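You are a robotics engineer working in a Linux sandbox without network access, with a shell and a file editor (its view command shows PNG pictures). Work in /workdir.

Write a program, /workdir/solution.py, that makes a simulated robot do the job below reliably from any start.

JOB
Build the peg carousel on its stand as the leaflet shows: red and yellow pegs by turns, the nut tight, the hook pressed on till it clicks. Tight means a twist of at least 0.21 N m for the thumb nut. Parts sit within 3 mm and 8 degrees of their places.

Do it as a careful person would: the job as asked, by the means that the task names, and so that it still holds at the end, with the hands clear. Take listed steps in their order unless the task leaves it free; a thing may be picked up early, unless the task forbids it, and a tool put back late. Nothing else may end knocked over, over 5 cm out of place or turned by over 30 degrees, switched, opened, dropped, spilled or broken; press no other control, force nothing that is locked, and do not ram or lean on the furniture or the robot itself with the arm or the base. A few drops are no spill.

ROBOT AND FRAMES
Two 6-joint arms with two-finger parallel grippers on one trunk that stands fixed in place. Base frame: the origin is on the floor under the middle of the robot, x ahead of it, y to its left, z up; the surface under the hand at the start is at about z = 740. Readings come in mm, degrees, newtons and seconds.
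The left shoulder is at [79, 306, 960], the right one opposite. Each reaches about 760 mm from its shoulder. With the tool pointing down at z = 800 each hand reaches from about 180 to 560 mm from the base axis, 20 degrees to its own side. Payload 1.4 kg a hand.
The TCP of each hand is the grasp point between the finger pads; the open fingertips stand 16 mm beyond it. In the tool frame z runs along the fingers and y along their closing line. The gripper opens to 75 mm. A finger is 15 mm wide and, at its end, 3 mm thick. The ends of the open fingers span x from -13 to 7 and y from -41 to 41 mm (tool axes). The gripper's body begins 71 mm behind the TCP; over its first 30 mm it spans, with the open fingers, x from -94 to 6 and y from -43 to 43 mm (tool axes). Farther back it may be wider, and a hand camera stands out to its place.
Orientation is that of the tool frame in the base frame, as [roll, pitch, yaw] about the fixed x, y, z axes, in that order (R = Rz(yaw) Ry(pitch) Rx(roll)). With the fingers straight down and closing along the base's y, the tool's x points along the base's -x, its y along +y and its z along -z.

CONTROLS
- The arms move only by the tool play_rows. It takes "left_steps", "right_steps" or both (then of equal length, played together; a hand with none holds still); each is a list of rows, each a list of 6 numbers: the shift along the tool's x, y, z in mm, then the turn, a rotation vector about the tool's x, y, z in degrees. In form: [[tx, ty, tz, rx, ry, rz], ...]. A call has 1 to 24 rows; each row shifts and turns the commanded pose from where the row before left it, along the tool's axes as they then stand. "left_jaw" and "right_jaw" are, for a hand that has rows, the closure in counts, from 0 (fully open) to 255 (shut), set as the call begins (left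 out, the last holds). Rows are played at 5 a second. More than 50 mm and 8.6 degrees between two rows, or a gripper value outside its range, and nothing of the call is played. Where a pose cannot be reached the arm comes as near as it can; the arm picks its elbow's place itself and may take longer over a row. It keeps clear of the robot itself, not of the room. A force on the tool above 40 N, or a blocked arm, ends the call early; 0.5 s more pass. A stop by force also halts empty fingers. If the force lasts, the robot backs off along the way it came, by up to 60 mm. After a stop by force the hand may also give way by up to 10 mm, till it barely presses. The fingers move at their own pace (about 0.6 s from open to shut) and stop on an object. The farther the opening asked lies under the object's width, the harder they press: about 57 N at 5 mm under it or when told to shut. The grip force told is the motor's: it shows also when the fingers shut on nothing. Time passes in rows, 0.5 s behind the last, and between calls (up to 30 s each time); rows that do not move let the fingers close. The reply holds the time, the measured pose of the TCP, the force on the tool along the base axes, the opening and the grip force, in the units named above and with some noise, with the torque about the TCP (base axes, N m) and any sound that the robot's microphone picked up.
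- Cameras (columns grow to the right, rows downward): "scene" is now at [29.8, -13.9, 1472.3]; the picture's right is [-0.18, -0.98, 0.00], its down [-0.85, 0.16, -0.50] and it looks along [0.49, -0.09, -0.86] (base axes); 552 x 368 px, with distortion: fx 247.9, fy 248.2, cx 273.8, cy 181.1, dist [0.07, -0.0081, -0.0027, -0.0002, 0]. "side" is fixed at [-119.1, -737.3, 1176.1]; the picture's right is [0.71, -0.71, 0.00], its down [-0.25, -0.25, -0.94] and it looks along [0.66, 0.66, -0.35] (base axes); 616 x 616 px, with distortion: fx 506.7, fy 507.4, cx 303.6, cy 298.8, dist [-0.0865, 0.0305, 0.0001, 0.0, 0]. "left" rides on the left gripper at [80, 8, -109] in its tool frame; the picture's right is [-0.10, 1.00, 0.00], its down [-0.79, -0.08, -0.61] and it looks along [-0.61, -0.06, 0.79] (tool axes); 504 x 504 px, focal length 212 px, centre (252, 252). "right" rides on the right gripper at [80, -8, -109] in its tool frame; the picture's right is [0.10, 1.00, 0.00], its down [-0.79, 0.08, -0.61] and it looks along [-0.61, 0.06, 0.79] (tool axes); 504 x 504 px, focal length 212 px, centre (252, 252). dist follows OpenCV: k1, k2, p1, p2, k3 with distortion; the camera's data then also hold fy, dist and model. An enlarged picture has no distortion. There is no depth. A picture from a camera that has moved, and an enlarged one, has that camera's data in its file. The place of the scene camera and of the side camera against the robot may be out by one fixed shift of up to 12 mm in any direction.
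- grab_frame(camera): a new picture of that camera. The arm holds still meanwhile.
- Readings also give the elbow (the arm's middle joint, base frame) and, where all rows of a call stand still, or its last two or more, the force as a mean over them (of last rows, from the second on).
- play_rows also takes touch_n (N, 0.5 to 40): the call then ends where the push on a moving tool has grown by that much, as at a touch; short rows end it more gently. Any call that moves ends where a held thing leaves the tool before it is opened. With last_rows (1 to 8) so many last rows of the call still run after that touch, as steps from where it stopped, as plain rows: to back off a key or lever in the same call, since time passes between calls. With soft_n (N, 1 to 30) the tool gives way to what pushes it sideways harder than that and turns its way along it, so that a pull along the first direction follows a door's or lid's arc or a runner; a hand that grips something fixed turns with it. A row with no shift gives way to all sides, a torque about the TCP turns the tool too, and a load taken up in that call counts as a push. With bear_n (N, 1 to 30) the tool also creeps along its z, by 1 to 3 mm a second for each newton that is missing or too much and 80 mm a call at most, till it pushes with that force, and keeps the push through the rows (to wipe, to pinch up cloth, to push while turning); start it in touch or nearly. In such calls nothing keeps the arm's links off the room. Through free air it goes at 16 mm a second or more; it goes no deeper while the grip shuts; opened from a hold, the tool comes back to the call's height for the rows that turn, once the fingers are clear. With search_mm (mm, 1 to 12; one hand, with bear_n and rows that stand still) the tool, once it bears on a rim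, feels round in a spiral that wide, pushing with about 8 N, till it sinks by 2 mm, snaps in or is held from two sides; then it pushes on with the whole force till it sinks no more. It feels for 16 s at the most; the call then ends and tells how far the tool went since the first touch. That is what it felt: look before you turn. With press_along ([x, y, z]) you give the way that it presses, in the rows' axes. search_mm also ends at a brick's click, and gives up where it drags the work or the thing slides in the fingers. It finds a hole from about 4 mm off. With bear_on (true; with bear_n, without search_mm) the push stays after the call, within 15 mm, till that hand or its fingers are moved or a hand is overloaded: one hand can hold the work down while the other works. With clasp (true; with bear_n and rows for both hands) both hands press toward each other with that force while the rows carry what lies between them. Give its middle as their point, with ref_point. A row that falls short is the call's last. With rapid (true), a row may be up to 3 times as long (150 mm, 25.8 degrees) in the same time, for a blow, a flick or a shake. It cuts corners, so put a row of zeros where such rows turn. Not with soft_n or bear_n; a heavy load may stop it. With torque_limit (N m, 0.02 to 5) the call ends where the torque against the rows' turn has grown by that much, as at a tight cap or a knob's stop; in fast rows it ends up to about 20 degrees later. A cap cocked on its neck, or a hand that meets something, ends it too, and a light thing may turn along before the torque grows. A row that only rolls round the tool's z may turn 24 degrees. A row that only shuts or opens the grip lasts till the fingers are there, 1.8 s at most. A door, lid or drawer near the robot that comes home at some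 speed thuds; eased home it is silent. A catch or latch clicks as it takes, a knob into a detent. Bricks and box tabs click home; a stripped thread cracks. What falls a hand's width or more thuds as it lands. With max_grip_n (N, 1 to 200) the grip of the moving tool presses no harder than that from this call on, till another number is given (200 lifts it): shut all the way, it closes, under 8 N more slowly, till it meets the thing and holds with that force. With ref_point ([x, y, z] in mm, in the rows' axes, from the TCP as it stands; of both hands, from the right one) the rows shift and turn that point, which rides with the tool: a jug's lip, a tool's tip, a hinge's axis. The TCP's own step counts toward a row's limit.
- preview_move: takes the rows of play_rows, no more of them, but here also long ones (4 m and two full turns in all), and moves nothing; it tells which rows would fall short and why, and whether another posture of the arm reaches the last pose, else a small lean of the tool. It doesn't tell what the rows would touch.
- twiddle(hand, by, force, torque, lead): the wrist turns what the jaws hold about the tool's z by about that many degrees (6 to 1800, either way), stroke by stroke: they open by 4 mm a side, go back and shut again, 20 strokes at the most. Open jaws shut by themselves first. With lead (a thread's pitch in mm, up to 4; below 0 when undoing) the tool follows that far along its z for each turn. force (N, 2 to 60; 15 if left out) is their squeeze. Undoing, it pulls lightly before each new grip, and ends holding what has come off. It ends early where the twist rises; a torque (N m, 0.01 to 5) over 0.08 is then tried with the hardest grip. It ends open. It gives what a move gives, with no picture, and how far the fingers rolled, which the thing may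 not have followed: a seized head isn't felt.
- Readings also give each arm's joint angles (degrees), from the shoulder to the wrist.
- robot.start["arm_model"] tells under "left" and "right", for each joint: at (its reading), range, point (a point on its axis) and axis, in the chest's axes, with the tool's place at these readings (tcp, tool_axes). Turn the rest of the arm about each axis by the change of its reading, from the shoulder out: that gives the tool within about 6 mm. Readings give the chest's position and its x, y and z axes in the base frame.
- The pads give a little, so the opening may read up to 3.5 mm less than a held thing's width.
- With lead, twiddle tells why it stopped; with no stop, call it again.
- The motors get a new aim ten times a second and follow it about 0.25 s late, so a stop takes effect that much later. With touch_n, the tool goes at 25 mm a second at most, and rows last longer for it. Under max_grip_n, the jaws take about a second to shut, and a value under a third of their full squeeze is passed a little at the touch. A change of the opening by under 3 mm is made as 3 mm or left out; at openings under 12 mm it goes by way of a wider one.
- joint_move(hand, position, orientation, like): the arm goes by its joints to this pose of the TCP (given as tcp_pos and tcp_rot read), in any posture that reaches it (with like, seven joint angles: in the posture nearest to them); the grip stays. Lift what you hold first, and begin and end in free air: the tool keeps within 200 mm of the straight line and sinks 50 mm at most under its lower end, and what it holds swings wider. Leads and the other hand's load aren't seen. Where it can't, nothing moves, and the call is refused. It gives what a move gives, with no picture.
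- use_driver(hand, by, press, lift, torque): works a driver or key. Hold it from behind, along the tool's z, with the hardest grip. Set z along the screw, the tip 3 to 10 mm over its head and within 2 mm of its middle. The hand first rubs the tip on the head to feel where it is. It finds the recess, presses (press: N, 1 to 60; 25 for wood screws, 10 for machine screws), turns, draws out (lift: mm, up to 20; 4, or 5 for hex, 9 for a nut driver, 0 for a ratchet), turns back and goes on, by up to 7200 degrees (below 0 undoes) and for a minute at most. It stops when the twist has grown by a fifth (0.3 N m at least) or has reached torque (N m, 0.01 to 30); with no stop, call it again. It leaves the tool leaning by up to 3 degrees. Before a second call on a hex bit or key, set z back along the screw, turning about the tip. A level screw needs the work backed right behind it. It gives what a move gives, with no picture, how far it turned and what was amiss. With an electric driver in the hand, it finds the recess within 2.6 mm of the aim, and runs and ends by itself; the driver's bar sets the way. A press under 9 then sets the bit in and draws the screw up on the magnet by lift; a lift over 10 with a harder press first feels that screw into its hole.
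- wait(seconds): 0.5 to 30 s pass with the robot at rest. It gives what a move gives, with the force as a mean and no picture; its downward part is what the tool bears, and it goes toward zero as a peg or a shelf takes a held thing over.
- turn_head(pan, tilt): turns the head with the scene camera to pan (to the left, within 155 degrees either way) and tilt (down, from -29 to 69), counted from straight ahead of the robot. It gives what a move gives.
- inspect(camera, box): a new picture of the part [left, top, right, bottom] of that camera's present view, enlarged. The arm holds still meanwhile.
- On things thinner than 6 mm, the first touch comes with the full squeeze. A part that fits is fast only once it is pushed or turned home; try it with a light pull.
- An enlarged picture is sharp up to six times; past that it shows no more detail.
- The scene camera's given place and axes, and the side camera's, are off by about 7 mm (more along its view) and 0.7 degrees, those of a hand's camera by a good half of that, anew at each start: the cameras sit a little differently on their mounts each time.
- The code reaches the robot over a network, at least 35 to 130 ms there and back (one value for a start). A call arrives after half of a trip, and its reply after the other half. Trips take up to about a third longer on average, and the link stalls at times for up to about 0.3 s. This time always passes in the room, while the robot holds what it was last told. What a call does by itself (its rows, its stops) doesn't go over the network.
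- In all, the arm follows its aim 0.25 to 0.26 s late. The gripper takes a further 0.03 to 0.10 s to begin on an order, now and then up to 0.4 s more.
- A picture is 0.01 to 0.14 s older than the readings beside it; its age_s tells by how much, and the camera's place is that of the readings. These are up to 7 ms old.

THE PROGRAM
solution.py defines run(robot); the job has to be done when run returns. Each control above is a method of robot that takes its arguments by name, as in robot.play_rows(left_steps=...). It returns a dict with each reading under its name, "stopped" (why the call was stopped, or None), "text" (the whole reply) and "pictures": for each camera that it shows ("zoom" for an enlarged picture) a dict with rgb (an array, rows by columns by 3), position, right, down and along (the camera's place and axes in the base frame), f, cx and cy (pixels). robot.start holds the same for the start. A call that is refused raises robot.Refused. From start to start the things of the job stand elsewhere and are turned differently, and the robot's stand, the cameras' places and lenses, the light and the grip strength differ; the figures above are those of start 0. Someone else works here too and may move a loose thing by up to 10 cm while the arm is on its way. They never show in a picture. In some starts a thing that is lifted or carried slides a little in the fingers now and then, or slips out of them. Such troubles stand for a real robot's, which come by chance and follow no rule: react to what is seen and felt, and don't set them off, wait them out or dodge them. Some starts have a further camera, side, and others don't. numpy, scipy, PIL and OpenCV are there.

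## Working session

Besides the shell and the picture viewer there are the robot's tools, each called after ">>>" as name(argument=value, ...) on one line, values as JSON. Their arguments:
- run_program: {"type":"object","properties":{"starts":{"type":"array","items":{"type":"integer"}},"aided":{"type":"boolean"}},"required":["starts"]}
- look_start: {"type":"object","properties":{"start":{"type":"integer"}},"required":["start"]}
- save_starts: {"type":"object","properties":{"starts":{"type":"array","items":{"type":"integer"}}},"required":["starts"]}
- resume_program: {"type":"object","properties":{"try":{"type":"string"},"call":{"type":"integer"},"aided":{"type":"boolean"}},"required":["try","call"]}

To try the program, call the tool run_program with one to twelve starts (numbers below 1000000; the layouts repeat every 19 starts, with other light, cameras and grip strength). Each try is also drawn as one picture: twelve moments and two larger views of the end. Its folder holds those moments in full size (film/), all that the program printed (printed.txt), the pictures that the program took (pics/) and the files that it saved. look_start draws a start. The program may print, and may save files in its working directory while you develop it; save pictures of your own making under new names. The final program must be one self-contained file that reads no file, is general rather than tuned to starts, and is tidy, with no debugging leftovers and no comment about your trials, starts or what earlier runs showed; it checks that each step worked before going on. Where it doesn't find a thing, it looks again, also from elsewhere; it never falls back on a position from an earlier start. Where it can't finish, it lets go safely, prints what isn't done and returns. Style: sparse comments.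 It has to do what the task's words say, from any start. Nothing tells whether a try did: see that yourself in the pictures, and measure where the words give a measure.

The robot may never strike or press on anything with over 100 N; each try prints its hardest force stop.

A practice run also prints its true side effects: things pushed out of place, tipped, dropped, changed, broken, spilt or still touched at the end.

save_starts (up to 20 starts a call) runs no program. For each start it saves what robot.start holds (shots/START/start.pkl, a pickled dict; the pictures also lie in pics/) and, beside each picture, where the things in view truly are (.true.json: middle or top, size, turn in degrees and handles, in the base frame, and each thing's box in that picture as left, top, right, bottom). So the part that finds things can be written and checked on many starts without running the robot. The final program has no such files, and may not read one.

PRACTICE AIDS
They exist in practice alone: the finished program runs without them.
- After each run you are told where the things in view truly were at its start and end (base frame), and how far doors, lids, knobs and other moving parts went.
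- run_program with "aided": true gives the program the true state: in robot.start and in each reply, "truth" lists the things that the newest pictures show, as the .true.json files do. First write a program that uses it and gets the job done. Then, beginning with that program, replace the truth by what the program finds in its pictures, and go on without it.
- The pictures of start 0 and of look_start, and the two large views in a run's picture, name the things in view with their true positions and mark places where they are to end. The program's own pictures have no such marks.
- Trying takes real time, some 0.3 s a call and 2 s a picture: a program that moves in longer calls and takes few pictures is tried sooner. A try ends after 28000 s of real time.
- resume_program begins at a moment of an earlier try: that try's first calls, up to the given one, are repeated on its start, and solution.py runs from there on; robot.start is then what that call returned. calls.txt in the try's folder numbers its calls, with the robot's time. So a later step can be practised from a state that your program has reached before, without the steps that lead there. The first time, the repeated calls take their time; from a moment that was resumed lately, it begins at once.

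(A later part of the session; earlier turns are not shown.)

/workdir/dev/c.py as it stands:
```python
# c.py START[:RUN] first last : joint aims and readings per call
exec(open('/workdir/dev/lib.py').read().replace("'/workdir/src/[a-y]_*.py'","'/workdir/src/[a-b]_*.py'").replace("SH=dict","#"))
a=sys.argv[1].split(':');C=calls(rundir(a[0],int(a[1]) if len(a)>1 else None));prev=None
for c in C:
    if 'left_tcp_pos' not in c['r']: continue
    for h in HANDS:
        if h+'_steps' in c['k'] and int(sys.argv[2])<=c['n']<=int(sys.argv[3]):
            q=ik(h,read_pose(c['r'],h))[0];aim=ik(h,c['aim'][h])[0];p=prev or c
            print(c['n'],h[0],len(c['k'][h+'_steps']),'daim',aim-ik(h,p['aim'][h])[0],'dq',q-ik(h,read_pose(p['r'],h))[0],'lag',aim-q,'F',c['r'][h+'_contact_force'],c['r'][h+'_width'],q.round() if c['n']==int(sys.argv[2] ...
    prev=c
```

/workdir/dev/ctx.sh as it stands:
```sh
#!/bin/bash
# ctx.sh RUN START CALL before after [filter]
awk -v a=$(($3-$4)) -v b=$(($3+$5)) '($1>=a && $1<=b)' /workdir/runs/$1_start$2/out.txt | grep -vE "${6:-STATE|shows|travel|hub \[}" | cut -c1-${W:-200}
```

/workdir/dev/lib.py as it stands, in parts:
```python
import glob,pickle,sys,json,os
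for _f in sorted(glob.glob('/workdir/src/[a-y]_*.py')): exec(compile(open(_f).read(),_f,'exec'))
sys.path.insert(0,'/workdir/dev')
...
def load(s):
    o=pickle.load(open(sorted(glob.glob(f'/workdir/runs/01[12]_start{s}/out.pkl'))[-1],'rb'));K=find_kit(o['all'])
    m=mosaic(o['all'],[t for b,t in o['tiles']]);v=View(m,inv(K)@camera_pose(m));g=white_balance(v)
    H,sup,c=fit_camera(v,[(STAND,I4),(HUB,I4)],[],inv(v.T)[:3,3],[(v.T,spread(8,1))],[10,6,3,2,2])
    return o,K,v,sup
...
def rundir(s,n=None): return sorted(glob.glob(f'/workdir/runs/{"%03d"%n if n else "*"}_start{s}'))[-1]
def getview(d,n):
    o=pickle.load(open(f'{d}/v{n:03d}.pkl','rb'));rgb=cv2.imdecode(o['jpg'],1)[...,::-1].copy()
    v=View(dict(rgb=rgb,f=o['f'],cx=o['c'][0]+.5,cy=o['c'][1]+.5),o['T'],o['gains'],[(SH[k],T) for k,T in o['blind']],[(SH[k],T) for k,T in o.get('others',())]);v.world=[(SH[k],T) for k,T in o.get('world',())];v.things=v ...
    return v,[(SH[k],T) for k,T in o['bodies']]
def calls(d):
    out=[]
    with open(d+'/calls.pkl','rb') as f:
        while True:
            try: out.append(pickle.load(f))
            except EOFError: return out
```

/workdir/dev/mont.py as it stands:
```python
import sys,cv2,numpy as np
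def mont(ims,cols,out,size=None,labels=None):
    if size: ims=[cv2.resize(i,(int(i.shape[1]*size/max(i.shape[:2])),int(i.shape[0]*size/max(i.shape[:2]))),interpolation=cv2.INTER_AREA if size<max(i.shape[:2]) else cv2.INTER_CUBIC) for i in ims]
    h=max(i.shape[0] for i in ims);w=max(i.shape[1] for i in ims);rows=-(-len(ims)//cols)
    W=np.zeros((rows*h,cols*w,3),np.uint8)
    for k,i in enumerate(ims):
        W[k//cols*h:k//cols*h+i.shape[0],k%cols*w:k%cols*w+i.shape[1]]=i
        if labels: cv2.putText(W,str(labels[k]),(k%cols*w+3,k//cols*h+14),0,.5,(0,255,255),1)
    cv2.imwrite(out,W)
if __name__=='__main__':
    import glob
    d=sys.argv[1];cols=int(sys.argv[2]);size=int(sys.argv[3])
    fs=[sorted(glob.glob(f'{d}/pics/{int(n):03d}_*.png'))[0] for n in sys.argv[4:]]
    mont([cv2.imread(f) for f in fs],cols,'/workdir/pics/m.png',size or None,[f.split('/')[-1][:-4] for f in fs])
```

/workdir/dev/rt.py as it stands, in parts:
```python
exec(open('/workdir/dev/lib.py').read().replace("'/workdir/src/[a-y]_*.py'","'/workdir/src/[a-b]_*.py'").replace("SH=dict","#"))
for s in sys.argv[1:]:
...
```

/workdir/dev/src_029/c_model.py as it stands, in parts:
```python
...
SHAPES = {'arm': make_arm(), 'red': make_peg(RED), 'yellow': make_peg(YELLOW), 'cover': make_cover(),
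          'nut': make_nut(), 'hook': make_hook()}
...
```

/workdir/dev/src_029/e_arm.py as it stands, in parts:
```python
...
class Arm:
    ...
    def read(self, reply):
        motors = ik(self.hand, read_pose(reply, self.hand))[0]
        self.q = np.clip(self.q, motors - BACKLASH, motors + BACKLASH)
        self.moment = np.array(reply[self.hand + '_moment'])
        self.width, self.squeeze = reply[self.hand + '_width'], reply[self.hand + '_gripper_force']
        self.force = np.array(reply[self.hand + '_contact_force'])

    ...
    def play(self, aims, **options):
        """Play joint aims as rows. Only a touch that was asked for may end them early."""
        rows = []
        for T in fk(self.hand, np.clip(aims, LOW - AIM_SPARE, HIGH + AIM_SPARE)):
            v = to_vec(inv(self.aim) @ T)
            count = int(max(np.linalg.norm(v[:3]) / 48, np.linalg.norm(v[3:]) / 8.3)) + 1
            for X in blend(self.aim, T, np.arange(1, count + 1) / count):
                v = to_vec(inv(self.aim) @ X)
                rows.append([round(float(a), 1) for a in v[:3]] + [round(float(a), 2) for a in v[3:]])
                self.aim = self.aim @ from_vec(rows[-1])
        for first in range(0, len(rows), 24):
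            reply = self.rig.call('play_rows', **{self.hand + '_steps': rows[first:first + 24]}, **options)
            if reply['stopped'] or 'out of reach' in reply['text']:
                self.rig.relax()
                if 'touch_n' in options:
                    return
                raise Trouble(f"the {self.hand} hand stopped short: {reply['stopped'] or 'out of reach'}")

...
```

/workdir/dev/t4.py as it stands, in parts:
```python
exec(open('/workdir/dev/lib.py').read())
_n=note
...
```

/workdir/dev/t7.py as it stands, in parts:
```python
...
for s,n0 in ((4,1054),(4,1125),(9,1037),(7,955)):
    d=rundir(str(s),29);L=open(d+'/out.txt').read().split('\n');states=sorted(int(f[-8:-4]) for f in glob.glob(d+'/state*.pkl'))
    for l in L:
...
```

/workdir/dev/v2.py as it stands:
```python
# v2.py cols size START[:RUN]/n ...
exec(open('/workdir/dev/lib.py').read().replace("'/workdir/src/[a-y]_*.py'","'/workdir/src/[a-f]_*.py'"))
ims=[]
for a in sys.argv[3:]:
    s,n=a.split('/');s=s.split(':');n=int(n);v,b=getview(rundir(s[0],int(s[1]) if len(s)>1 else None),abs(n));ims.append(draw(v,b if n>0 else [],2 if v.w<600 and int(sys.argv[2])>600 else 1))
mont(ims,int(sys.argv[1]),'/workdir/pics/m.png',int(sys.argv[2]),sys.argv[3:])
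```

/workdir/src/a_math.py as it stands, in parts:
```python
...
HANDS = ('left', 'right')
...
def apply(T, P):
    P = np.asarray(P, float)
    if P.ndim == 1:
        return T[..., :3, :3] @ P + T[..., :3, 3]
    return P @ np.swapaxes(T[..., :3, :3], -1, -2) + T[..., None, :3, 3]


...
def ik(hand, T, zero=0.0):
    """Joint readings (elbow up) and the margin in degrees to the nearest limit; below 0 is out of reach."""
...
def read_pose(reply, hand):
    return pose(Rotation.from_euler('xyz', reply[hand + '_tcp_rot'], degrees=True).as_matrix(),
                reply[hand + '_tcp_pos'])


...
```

```bash
cd /workdir; export OMP_NUM_THREADS=1; cat > dev/l5.py <<'E'
exec(open('/workdir/dev/lib.py').read().replace("'/workdir/src/[a-y]_*.py'","'/workdir/src/[a-b]_*.py'").replace("SH=dict","#"))
import re
rows=[]
for d in sorted(glob.glob('/workdir/runs/030_start*')):
    C={c['n']:c for c in calls(d)}
    L=open(d+'/out.txt').read().split('\n')
    first=True
    for i,l in enumerate(L):
        if ' grip ' in l: first=True
        if ' lift ' in l:
            n=int(l.split()[0]); c=C[n]
            if c['name']!='play_rows': print(d[-2:],n,c['name'],l[:90]); first=False; continue
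            h=[h for h in HANDS if h+'_steps' in c['k']][0]
            q=ik(h,read_pose(c['r'],h))[0];aim=ik(h,c['aim'][h])[0]
            v=[float(x) for x in re.findall(r'-?\d+\.?\d*',l.split('lift')[1])]
            rows.append((d[-2:],n,first,q,aim-q,v)); first=False
bad=[r for r in rows if np.linalg.norm(r[5][:3])>6.5]
print(len(rows),len(bad))
for r in bad[:14]: print(r[0],r[1],r[2],r[3].round(),r[4],np.array(r[5][:3]),r[5][6:])
A=np.array([r[4] for r in rows]);print(np.percentile(A,[0,2,10,50,90,98,100],axis=0))
F=np.array([r[5][6:] for r in rows]);print(np.percentile(F,[0,2,10,50,90,98,100],axis=0))
E
python dev/l5.py; grep -n 'TROUBLE\|!!' runs/029_start7/out.txt | head -8;  grep -n 'TROUBLE\|!!' runs/029_start11/out.txt | head -8
```

```text
27 286 joint_move 286 511s lift [-27.33   0.61 -49.72   0.19   6.29   1.79] [ 3.  -2.4 -0.6] 
579 45
20 443 True [-18.  66.  57.  25. -31. -36.] [-0.08 -1.73 -0.51  0.28  0.35  0.02] [ -4.08   1.19 -10.94] [3.1, -0.9, -2.6]
21 890 True [-58.  51.  75.   9. -10. -10.] [-0.07 -1.31 -0.72  0.2   0.18  0.05] [-1.73  3.19 -8.08] [0.0, 0.2, -2.4]
21 1079 True [-66.  67.  55.  13. -56. -38.] [ 0.01 -1.76 -0.95  0.9  -0.14 -0.07] [-0.76  1.82 -9.02] [0.1, 1.0, -1.5]
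23 91 False [26. 68. 43. 48. -2.  1.] [ 0.29 -1.55 -0.26  0.38 -0.02  0.08] [-1.45 -0.98 -6.31] [3.8, 1.5, -1.1]
23 379 True [65. 70. 48. 35. 44. 58.] [-0.08 -1.07 -0.97  0.97 -0.2   0.06] [-1.2  -2.64 -7.68] [2.5, 6.3, -2.6]
23 404 True [23. 60. 59. 40. -1.  3.] [ 0.11 -1.43 -0.51  0.49  0.27  0.06] [-2.76 -1.21 -6.  ] [1.5, 0.6, -1.9]
23 436 True [12. 75. 34. 50.  9. 14.] [ 0.07 -1.39 -0.74  0.6   0.03  0.  ] [ -3.51  -0.72 -10.09] [-2.5, -0.8, -2.3]
23 678 True [  1.  48.  84.  24. -14. -22.] [-0.09 -1.49 -0.44  0.18  0.07  0.09] [-3.55 -0.06 -6.63] [-1.0, 0.5, -2.9]
23 1197 True [-61.  57.  59.  43. -35. -55.] [-0.05 -1.67 -0.21  0.35  0.32  0.12] [-0.2   0.84 -7.31] [0.4, 0.5, -2.0]
23 1222 True [-50.  59.  51.  48.  22.  35.] [-0.14 -1.45 -0.53  0.25 -0.23 -0.2 ] [-1.31  1.87 -6.11] [-1.9, 1.2, -2.0]
23 1223 False [-50.  59.  44.  57.  22.  35.] [-0.04  0.7  -2.5   1.74  0.6  -0.03] [ -1.46   2.   -11.55] [-3.7, 3.5, -1.3]
23 1260 True [-61.  57.  61.  41. -35. -54.] [ 0.22 -1.62 -0.88  0.63  0.14  0.1 ] [-1.45  2.92 -9.28] [0.4, 1.0, -2.3]
24 492 True [  6.  70.  53.  22. -37. -43.] [-0.09 -1.53 -0.42  0.56  0.44 -0.07] [-0.94 -1.59 -7.01] [5.2, 0.6, -2.5]
24 575 True [ 11.  58.  83. -12. -15. -13.] [-0.02 -1.42  0.43  0.09  0.27 -0.03] [-4.79 -0.88 -7.45] [5.6, 2.1, -3.5]
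[[-0.4  -1.97 -2.5  -1.05 -0.68 -0.59]
 [-0.27 -1.78 -1.34 -0.24 -0.47 -0.21]
 [-0.13 -1.53 -0.93  0.15 -0.22 -0.12]
 [ 0.   -1.16 -0.54  0.55  0.05  0.01]
 [ 0.13 -0.87 -0.13  0.94  0.28  0.18]
 [ 0.29 -0.52  0.32  1.18  0.56  0.32]
 [ 0.67  1.37  1.33  1.74  0.92  0.69]]
[[ -9.   -10.1   -4.7 ]
 [ -6.03  -2.84  -4.  ]
 [ -1.8   -1.32  -3.2 ]
 [  0.1    0.    -2.3 ]
 [  2.9    1.2   -1.4 ]
 [  6.71   2.9   -0.6 ]
 [ 10.7   10.1    1.5 ]]
209:330 529s TROUBLE the fingers missed a part 
227:357 565s TROUBLE the fingers missed a part 
477:815 1223s !! play_rows None ['heard: snap'] 
613:1018 1529s TROUBLE a yellow does not sit 
667:1082 1745s TROUBLE the left camera does not find the stand 
676:1095 1764s TROUBLE the left camera does not find the stand 
686:1109 1785s TROUBLE a red is not where it was 
695:1122 1804s TROUBLE the left camera does not find the stand 
433:754 1090s !! play_rows None ['heard: snap'] 
551:935 1334s TROUBLE the fingers do not get round a yellow 
838:1350 2170s TROUBLE no free way 
842:1350 2170s TROUBLE no free way 
846:1350 2170s TROUBLE no free way 
850:1350 2170s TROUBLE no free way 
854:1350 2170s TROUBLE no free way 
858:1350 2170s TROUBLE no free way 
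```

```bash
cd /workdir; export OMP_NUM_THREADS=1; W=170 dev/ctx.sh 029 7 1082 22 0 'STATE|shows|hub \[|look|plan'; python dev/c.py 7:29 1070 1082 | cut -c1-220
```

```text
1063 1668s anchor 0.01 [0. 0. 0. 0. 0. 0.] ('0.02 1.0', array([-0.03,  0.05, -0.06])) ('0.01 1.0', array([ 0.01, -0.01, -0.02])) 
1063 1668s sits ('red', 30) 0.01 [0. 0. 0. 0. 0. 0.]  [v287] [v288]
1063 1668s travel left 27 -72.0 [ 95. -10. 105.  80.   0.   0.] 
1065 1684s travel right 36 -72.0 [-95. -10. 105.  80.   0.   0.] 
1067 1692s watch left 1.9 1.7 [ 0.25 -0.86 -0.44] 280.0 [0. 0. 0.] 
1067 1692s travel left 30 -77.0 [-15.  18. 109.  34.  44.  25.] 
1070 1700s watch right 2.8 2.1 [ 0.76  0.24 -0.61] 280.0 [ 0.25 -0.85 -0.46] 
1070 1700s travel right 27 -47.6 [ 53.   4. 114.  35.  19.  36.] 
1075 1713s anchor 0.02 [0. 0. 0. 0. 0. 0.] ('0.00 1.0', array([0., 0., 0.])) ('0.04 1.0', array([ 0.14, -0.22,  0.02])) 
1075 1713s sits ('yellow', 210) 0.00 [0. 0. 0. 0. 0. 0.]  [v291] [v292]
1075 1713s travel left 30 -47.6 [ 95. -10. 105.  80.   0.   0.] 
1077 1728s travel right 27 -53.1 [-95. -10. 105.  80.   0.   0.] 
1079 1735s survey [('red', [39.0, 447.0, 23.0], 1), ('red', [126.0, 241.0, 32.0], 1), ('yellow', [1.0, 86.0, 30.0], 1), ('yellow', [6.0, 121.0, 32.0], 2), ('yellow', [23.
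1080 1740s travel left 22 -77.0 [  6.  31.  89.  36.  -6. -17.] 
1082 1745s TROUBLE the left camera does not find the stand 
1082 1745s travel left 22 -77.0 [ 95. -10. 105.  80.   0.   0.] 
1071 r 24 daim [148.6   15.35   9.   -46.12  18.73  36.39] dq [139.72  13.29   9.01 -42.52  17.47  34.43] lag [ 8.61  1.77  0.16 -2.79  1.78  2.38] F [-1.7, -3.0, -0.6] 25.1 
1072 r 4 daim [0. 0. 0. 0. 0. 0.] dq [ 8.24  1.05  0.46 -2.45  1.3   2.34] lag [ 0.36  0.72 -0.29 -0.34  0.48  0.04] F [-1.3, -1.5, 0.1] 25.1 
1076 l 24 daim [111.23 -29.27  -5.34  47.04 -44.99 -25.89] dq [ 94.24 -24.08  -4.72  38.9  -37.45 -21.45] lag [16.78 -4.65 -0.72  7.76 -6.94 -4.14] F [0.4, 1.1, 0.2] 29.3 
1077 l 7 daim [0. 0. 0. 0. 0. 0.] dq [16.79 -4.   -0.77  6.88 -6.21 -3.49] lag [-0.01 -0.65  0.04  0.88 -0.73 -0.65] F [0.8, 2.1, 1.2] 29.3 
1078 r 24 daim [-148.62  -15.27   -9.91   46.19  -19.89  -37.14] dq [-135.72  -12.92   -9.     41.68  -17.18  -33.67] lag [-12.57  -1.64  -1.27   4.26  -2.21  -3.37] F [1.2, -1.0, -2.0] 25.1 
1079 r 4 daim [0. 0. 0. 0. 0. 0.] dq [-12.05  -1.39  -0.79   3.4   -1.48  -3.23] lag [-0.51 -0.25 -0.49  0.86 -0.72 -0.14] F [0.9, -0.4, -0.7] 25.1 
1080 l 1 daim [0. 0. 0. 0. 0. 0.] dq [ 0.03 -0.06  0.05  0.01  0.    0.03] lag [-0.08 -0.64  0.03  0.79 -0.73 -0.62] F [0.1, 2.1, 0.3] 55.3 
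1081 l 23 daim [-89.53  42.72 -15.79 -45.13  -6.39 -17.55] dq [-89.36  41.31 -15.28 -43.46  -6.39 -17.85] lag [-0.26  0.77 -0.48 -0.88 -0.73 -0.32] F [-4.8, -0.1, -0.6] 55.3 
```

```bash
cd /workdir; export OMP_NUM_THREADS=1; grep -n -A4 ' grip ' runs/029_start7/out.txt | tail -12 | cut -c1-170; n=$(grep ' grip ' runs/029_start7/out.txt | tail -1 | cut -d' ' -f1); python dev/c.py 7:29 $n $((n+8)) | cut -c1-220
```

```text
--
569:961 1426s grip width 16.4 of 17.0 [ 0.79 -3.58  0.08 -0.89 -0.04 -0.05] 
570-963 1429s held red ['0.95'] [-0.86 -0.62  0.77 -1.24  2.21  0.02] 0.95 1.0  [v254]
571-963 1429s plan red held  left fit 0.8 cpu 0.0 
572-963 1429s travel left 19 -1.5 [-10.  43.  71.  21.  42.  38.] 
573-965 1434s held red ['0.96'] [-0.36 -0.29  0.35 -0.53  0.51 -0.1 ] 0.96 1.0  [v255]
--
595:992 1478s grip width 21.8 of 21.0 [ 0.07  1.4  -3.23  0.85  0.23  0.46] 
596-993 1481s relax 
597-996 1483s held yellow ['0.66'] [ 0.66 -0.19 -0.4  -2.06 -3.23  1.58] 0.66 1.0  [v267]
598-996 1483s plan yellow held  left fit 0.8 cpu 0.0 
599-996 1483s travel left 21 -1.1 [-8. 43. 60. 72. 35. 83.] 
992 l 1 daim [0. 0. 0. 0. 0. 0.] dq [-0.09  0.22 -0.05  0.09 -0.44 -0.62] lag [-0.21  0.55 -0.1   0.18 -0.24  0.14] F [1.3, -0.4, 0.7] 21.8 [-55.  65.  45.  35.  23.  32.]
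993 l 12 daim [  0.15   1.44 -16.05  14.93   0.11  -0.04] dq [ -0.82   4.35 -11.67  13.35  -0.76   0.38] lag [ 0.76 -2.36 -4.48  1.76  0.62 -0.29] F [-6.6, 5.0, -11.4] 21.8 
997 l 22 daim [ 47.67 -25.26  26.04  22.48  13.3   51.2 ] dq [ 47.8  -26.41  25.89  23.43  13.18  51.48] lag [ 0.16  0.92 -0.22 -0.57  0.06 -0.35] F [-3.0, -0.1, -0.2] 20.5 
999 l 4 daim [ -2.17  -6.48  12.59 -11.77  -4.86  -2.99] dq [ -1.64  -4.37  11.76 -11.35  -3.8   -2.61] lag [-0.37 -1.2   0.6  -0.99 -0.99 -0.73] F [6.1, -0.3, 0.5] 20.4 
```

```bash
cd /workdir; grep -B6 'missed a part' runs/030_start26/out.txt | grep -E 'examine| at | grip |refit|plan|TROUBLE' | cut -c1-170 | head -50
```

```text
307 501s examine arm mean 0.80 sup 0.89 1 [-1.57  1.79 -1.95 -0.26 -3.17 -3.34]  [v097]
314 509s at 0.5 [-0.34  0.46  0.1   0.22  0.2  -0.06] [ 2.4  0.1 -0.2] 
315 509s refit arm [  0.68   0.01 230.  ] [-0.52  0.76 -1.04 -0.75  0.19 -0.57]  [v098]
316 511s grip width 0.0 of 12.0 [-0.73  3.47  0.93  1.66  0.22  0.69] 
318 514s TROUBLE the fingers missed a part 
333 536s examine arm mean 0.83 sup 0.85 1 [-1.43  0.99 -1.18 -0.16 -1.36 -1.76]  [v101]
338 542s at 0.5 [-0.45 -0.12 -0.01 -0.06  0.2   0.04] [ 8.1  1.2 -1.7] 
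339 542s refit arm [  0.73   0.01 184.  ] [-0.15  0.26 -0.45 -0.29 -0.47 -0.37]  [v102]
340 548s grip width 18.2 of 12.0 [-0.33  1.81  0.71  0.98  0.69  0.88] 
342 552s TROUBLE the fingers missed a part 
357 573s examine arm mean 0.62 sup 0.50 0 [-1.01 -0.7  -1.13 -0.12 -0.06 -1.98]  [v105]
361 580s at 0.6 [-0.42  0.58 -0.25  0.15 -0.05 -0.06] [ 1.8 -1.1 -1.9] 
362 580s refit arm [  0.49   0.1  220.  ] [ 0.7  -0.11  0.23 -0.23 -0.2   1.42]  [v106]
364 584s grip width 0.0 of 16.2 [ 3.17 -3.42  0.79 -1.37 -0.66 -1.24] 
366 588s TROUBLE the fingers missed a part 
400 639s examine arm mean 0.51 sup 0.55 0 [ 0.16 -1.5   1.31 -1.81 -0.33 -0.29]  [v114]
404 646s at 0.8 [ 0.76  0.6  -0.33 -0.09 -0.11  0.03] [-2.1  0.9  1.4] 
405 646s refit arm [  0.53   0.13 213.  ] [ 0.22 -0.3  -0.49 -0.15 -0.26  0.85]  [v115]
407 650s grip width 0.0 of 16.2 [ 2.12 -5.48 -0.23 -0.37 -0.05 -1.66] 
409 654s TROUBLE the fingers missed a part 
489 848s examine arm mean 0.59 sup 0.51 0 [-0.4   0.04 -0.22  0.99  0.34 -1.3 ]  [v133]
492 855s at 0.6 [-0.65  0.25  0.47 -0.09  0.41  0.04] [-0.4 -1.6  1.9] 
493 855s refit arm [  0.47   0.08 218.  ] [ 0.23  0.36 -0.01 -0.08  0.48  0.4 ]  [v134]
495 858s grip width 6.9 of 16.2 [-0.95 -1.24  0.22 -0.33  0.05 -0.66] 
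497 862s TROUBLE the fingers missed a part 
511 881s examine arm mean 0.67 sup 0.69 0 [-1.52 -0.27  1.88  8.71  2.51  1.11]  [v137]
515 889s at 0.4 [-0.24  0.1   0.32 -0.15  0.07  0.13] [-3.3  0.4  0.6] 
516 889s refit arm [  0.46   0.02 221.  ] [-0.18  0.51 -0.21  0.33  0.08  0.51]  [v138]
518 892s grip width 0.5 of 16.2 [ 1.67 -0.92  1.3  -0.54 -0.45 -0.22] 
520 896s TROUBLE the fingers missed a part 
534 914s examine arm mean 0.80 sup 0.76 0 [-0.46 -0.75  1.27 -2.77  4.91  1.05]  [v141]
538 922s at 0.9 [-0.92  0.59 -0.37  0.04  0.22 -0.18] [-4.3 -0.4  0. ] 
539 922s refit arm [  0.67   0.01 202.  ] [ 0.18  0.91  0.04 -0.03 -0.23 -0.18]  [v142]
540 924s grip width 0.0 of 12.0 [-0.06  1.98  1.4   0.36  0.19 -0.12] 
542 927s TROUBLE the fingers missed a part 
556 946s examine arm mean 0.80 sup 0.82 0 [-0.93 -0.17  1.21  2.02  3.3  -0.76]  [v145]
561 952s at 0.3 [-0.11  0.32  0.14  0.05 -0.18 -0.01] [ 1.5 -0.1 -1.7] 
562 952s refit arm [ 0.88  0.   88.  ] [-0.75  0.15  0.11 -0.09 -0.1  -0.56]  [v146]
563 954s grip width 0.0 of 12.0 [ 0.93 -0.09  1.42  0.06 -0.22  0.45] 
567 960s TROUBLE the fingers missed a part 
581 980s examine arm mean 0.76 sup 0.73 0 [-0.15  0.65 -0.79  0.24  2.92 -0.81]  [v149]
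589 990s at 0.4 [-0.42 -0.05 -0.08  0.12  0.21  0.11] [ 7.  -1.2 -1.9] 
590 990s refit arm [  0.67   0.   197.  ] [-0.29  0.13  0.1   0.09 -0.37  0.45]  [v150]
591 992s grip width 0.0 of 12.0 [-0.61 -1.79  2.64 -0.41  0.69  0.05] 
593 996s TROUBLE the fingers missed a part 
607 1016s examine arm mean 0.76 sup 0.51 0 [-2.08 -0.06  0.34 -4.28  0.96 -0.97]  [v153]
611 1023s at 0.9 [ 0.05  0.88 -0.27 -0.14 -0.02  0.26] [-2.5  0.9  0. ] 
612 1023s refit arm [  0.48   0.03 208.  ] [-0.1   0.26 -0.22  0.36  0.14  0.28]  [v154]
613 1025s grip width 0.0 of 12.0 [ 1.81  0.7   0.11 -0.48 -0.57 -0.06] 
615 1029s TROUBLE the fingers missed a part 
```

```bash
cd /workdir; grep -B6 'do not get round' runs/030_start24/out.txt | grep -E 'examine| at | grip |refit|plan|TROUBLE|travel' | cut -c1-170 | head -30
```

```text
395 694s examine cover mean 0.90 sup 0.70 0 [-0.27 -2.03 -1.97  0.14  0.04 -3.1 ]  [v120]
395 694s travel right 6 -14.7 [  9.  48.  96. -14. -16. -15.] 
416 717s at 4.1 [ 3.14 -0.12  3.29  0.44 -1.38 -0.04] [-3.5 -0.4  1.7] 
417 719s TROUBLE the fingers do not get round a cover 
433 734s travel right 33 -9.8 [19. 50. 86.  1. 14. 12.] 
437 742s examine cover mean 0.73 sup 0.71 0 [-1.77 -0.2   1.59  0.1   0.03  0.1 ]  [v124]
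452 759s at 2.2 [ 1.58  0.52  1.74  0.2  -0.77  0.03] [6.1 3.1 0. ] 
453 759s refit cover [  0.18   0.09 200.  ] [-0.01  0.8   0.12  0.76 -0.54 -0.01]  [v125]
454 761s TROUBLE the fingers do not get round a cover 
511 826s travel right 33 -28.0 [18. 49. 86.  0. 13. 12.] 
515 834s examine cover mean 0.80 sup 0.75 0 [-0.18 -0.34  0.1  -0.17  0.23 -0.24]  [v132]
530 851s at 1.9 [ 0.65  0.31  1.49  0.05 -0.33 -0.02] [-2.3  0.   2.4] 
531 851s refit cover [  0.39   0.21 199.  ] [ 1.18  0.08  0.63 -0.01  0.23  0.2 ]  [v133]
532 853s TROUBLE the fingers do not get round a cover 
640 979s travel right 33 -1.5 [22. 52. 82.  3. 27. 25.] 
644 987s examine cover mean 0.54 sup 0.69 0 [-1.16 -0.11  0.76 -0.15  0.42  0.05]  [v146]
659 1003s at 1.5 [ 0.87  0.18  1.18 -0.07 -0.22  0.03] [-1.  -0.7  2.2] 
660 1003s refit cover [  0.29   0.16 196.  ] [ 0.54  0.3   0.19 -0.07  0.04 -0.07]  [v147]
661 1006s TROUBLE the fingers do not get round a cover 
727 1087s examine cover mean 0.63 sup 0.72 0 [-0.34 -0.37 -0.14 -0.24  0.18 -0.28]  [v155]
744 1105s at 1.7 [ 1.4   0.1   1.33  0.04 -0.73 -0.1 ] [2.2 0.7 2.5] 
745 1105s refit cover [  0.26   0.12 201.  ] [ 0.72  0.93 -0.34  0.97 -0.14 -0.05]  [v156]
746 1107s TROUBLE the fingers do not get round a cover 
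847 1224s travel right 33 -1.5 [22. 52. 82.  4. 26. 25.] 
851 1233s examine cover mean 0.74 sup 0.76 0 [-0.96 -0.3   0.25 -0.07  0.1   0.03]  [v168]
866 1249s at 1.7 [ 1.6   0.45  1.3   0.05 -0.49  0.08] [3.3 0.6 1.9] 
867 1249s refit cover [  0.26   0.14 197.  ] [ 0.63  0.5  -0.44  0.89  0.07 -0.04]  [v169]
868 1251s TROUBLE the fingers do not get round a cover 
```

```bash
cd /workdir; export OMP_NUM_THREADS=1; python dev/v2.py 4 380 26:30/97 26:30/98 26:30/101 26:30/102 26:30/141 26:30/142 26:30/145 26:30/146 26:30/149 26:30/150 26:30/133 26:30/134
```

```text
(no output)
```

View /workdir/pics/m.png

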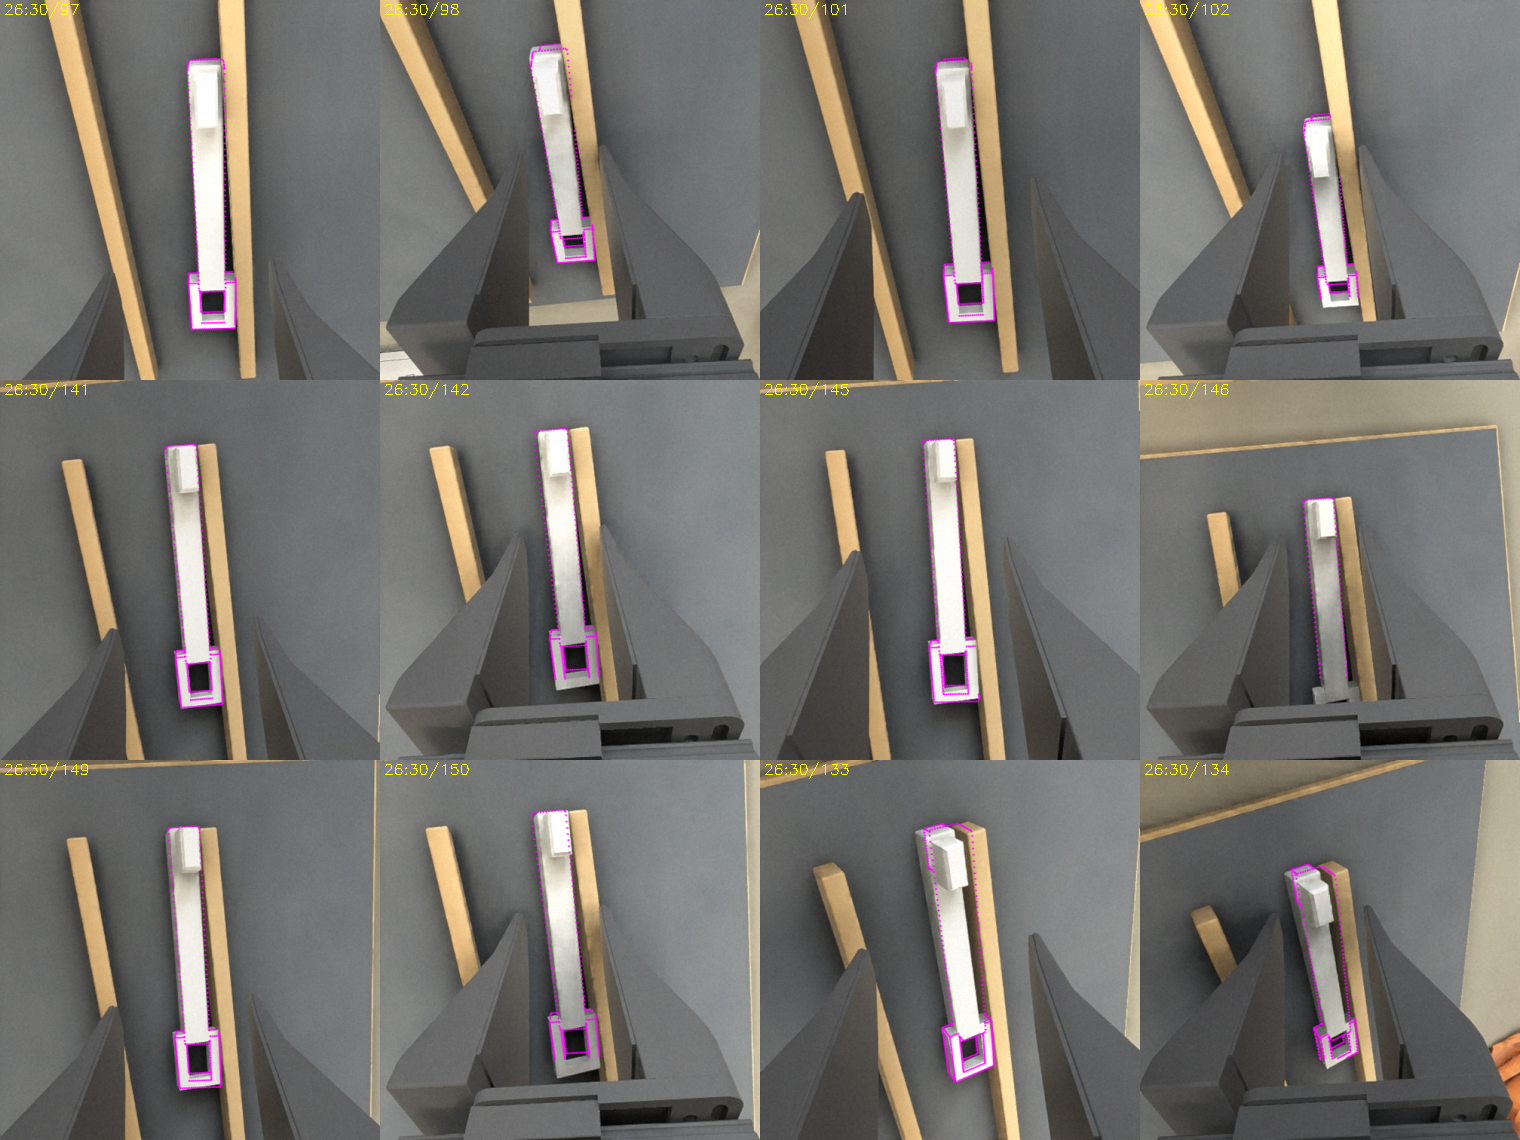

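```bash
cd /workdir; export OMP_NUM_THREADS=1; cat src/c_model.py | head -60; cat > dev/q1.py <<'E'
exec(open('/workdir/dev/lib.py').read().replace("'/workdir/src/[a-y]_*.py'","'/workdir/src/[a-f]_*.py'"))
d=rundir('26',30)
for n in (97,98,101,102,105,114,133,137,141,142,145,146,149,150,153):
    v=pickle.load(open(f'{d}/v{n:03d}.pkl','rb'));T=v['bodies'][0][1];sh=SHAPES['arm']
    print(n,apply(T,sh.centre),'zrow',T[2,:3],'ends z',apply(T,np.array([[0,0,11.6],[100,0,8]]))[:,2],'cam',v['T'][:3,3].round())
E
python dev/q1.py
```

```text
# ---------------------------------------------------------------- the kit (mm)
# Kit frame: on the mat's top under the stud, x toward the leaflet, z up.

TABLE_Z, MAT_X, MAT_Y = -9.0, (-185.9, 141.8), (-387.5, 387.5)
HUB_TOP, STUD_TOP, SOCKET_RADIUS = 61.5, 111.5, 29.0
RACK_X, RACK_Y, RACK_TOP = (-55.0, -125.0), (-355.0, -185.0), 55.7
SPOKES = [30 + 60 * k for k in range(6)]
HEX = 1 / np.cos(np.pi / 6)


def make_stand():
    wood = [lathe([(49.5 * HEX, 36), (49.5 * HEX, 45.5)], 6), lathe([(25, 0), (25, 36)]),
            lathe([(3.55, 0), (3.55, 7.1)], 12, at=(20, -200))]
    for a in SPOKES:
        wood += [lathe([(7, 0), (7, 61)], 20, at=(rot(EZ, a) @ EX * 92)[:2]),
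                 block((44.4, 49.5), (-17, 17), (45.5, 53.5)) @ rot(EZ, a).T]
    wood += [block((-154.5, 115), (y - 4, y + 4), (0, 12.9)) for y in (240.1, 295.1)]
    for x in RACK_X:
        wood += [block((x + s * 6.7, x + s * 11), RACK_Y, (47.3, RACK_TOP)) for s in (-1, 1)]
        wood += [block((x - 10.6, x + 10.6), (y, y + s * 8), (0, 47.3)) for y, s in zip(RACK_Y, (1, -1))]
    return Shape([Solid(p, WOOD) for p in wood], [(rectangle(MAT_X, MAT_Y, 0), MAT)], step=2, halo=0)


def make_hub():
    sockets = [(rectangle((20.8, 37.2), (-4.2, 4.2), HUB_TOP) @ rot(EZ, a).T, PLAIN) for a in SPOKES]
    stud = lathe([(4.9, HUB_TOP), (4.9, STUD_TOP - 1.3), (3.9, STUD_TOP)])
    return Shape([Solid(lathe([(43 * HEX, 45.5), (43 * HEX, HUB_TOP)], 6), TEAL), Solid(stud, WHITE, crease=60)],
                 sockets, step=1, halo=0)


def make_arm():
    """x runs from the tab's middle to the eye, z = 0 is the bar's underside."""
    tab = np.r_[block((-7.7, 7.7), (-3.9, 3.9), (-9.6, 0)), rectangle((-6.9, 6.9), (-3.1, 3.1), -10.4)]
    return Shape([Solid(rounded_block((-10, 82.6), (-6, 6), (0, 11.6), 0.8), WHITE, crease=50),
                  Solid(tab, WHITE, crease=50), Solid(block((104.8, 109), (-6, 6), (0, 8)), WHITE),
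                  *(Solid(block((80, 109), (s * 6, s * 10.8), (0, 8)), WHITE) for s in (-1, 1))], step=1)


def make_peg(colour):
    """z = 0 is the head's underside; the legs are wide along x."""
    legs = np.concatenate([rectangle((-a, a), (-b, b), z) for a, b, z in
                           ((8.5, 5, 0), (8.5, 5, -20), (7.5, 5, -40.5), (3.6, 3.6, -50.2))])
    return Shape([Solid(rounded_block((-8.5, 8.5), (-10.5, 10.5), (0, 14), 1.7), colour, crease=50),
                  Solid(legs, colour)], step=1)


def make_cover():
    return Shape([Solid(lathe([(46, 0), (46, 3.2)], 48), TEAL), Solid(lathe([(15, 3.2), (15, 15.3)], 32), TEAL)],
                 [(circle(5.4, 15.3), PLAIN)], step=1)


def make_nut():
    return Shape([Solid(lathe([(14.5, 0), (14.5, 10.7)], 48), BLACK)], [(circle(6.14, 10.7), PLAIN)], step=0.7)


def make_hook():
    a = np.radians(np.linspace(-50, 200, 11))
    path = np.r_[[[0, 22.5], [0, 29.3]], np.c_[19.8 * np.cos(a), 55.1 + 19.8 * np.sin(a)]]
97 [ 16.12 282.53  10.78] zrow [-0.06  0.01  1.  ] ends z [24.57 15.29] cam [-76. 287. 194.]
98 [ 15.6  283.29   9.73] zrow [-0.06 -0.    1.  ] ends z [23.65 14.13] cam [-83. 298. 131.]
101 [ 15.39 282.77   9.51] zrow [-0.03  0.01  1.  ] ends z [22.12 15.25] cam [-91. 293. 194.]
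102 [ 15.24 283.03   9.06] zrow [-0.02  0.    1.  ] ends z [21.25 15.23] cam [-99. 298. 138.]
105 [ 16.15 281.     8.33] zrow [-0.04  0.    1.  ] ends z [21.08 13.94] cam [-92. 212. 178.]
114 [ 17.13 280.15   8.83] zrow [-0.05  0.01  1.  ] ends z [22.18 13.8 ] cam [-66. 211. 163.]
133 [-102.42  281.48    8.18] zrow [-0.04  0.01  1.  ] ends z [21.21 13.49] cam [-212.  214.  178.]
137 [-99.8  279.68  10.03] zrow [-0.05  0.17  0.98] ends z [23.12 15.02] cam [-169.  208.  171.]
141 [-98.84 281.63  11.34] zrow [-0.13  0.17  0.98] ends z [28.34 12.21] cam [-133.  250.  203.]
142 [-98.66 282.54  11.38] zrow [-0.12  0.17  0.98] ends z [28.18 12.45] cam [-139.  270.  158.]
145 [-98.14 281.66  12.48] zrow [-0.16  0.26  0.95] ends z [31.04 11.28] cam [-122.  247.  207.]
146 [-98.89 281.8   12.58] zrow [-0.16  0.25  0.95] ends z [31.07 11.48] cam [-142.  255.  165.]
149 [-98.05 281.95  11.61] zrow [-0.16  0.29  0.94] ends z [30.11 10.3 ] cam [-119.  235.  199.]
150 [-98.33 282.08  11.72] zrow [-0.16  0.29  0.94] ends z [29.91 10.73] cam [-134.  252.  155.]
153 [-99.91 281.8   11.94] zrow [-0.13  0.24  0.96] ends z [28.75 12.69] cam [-235.  248.  161.]
```

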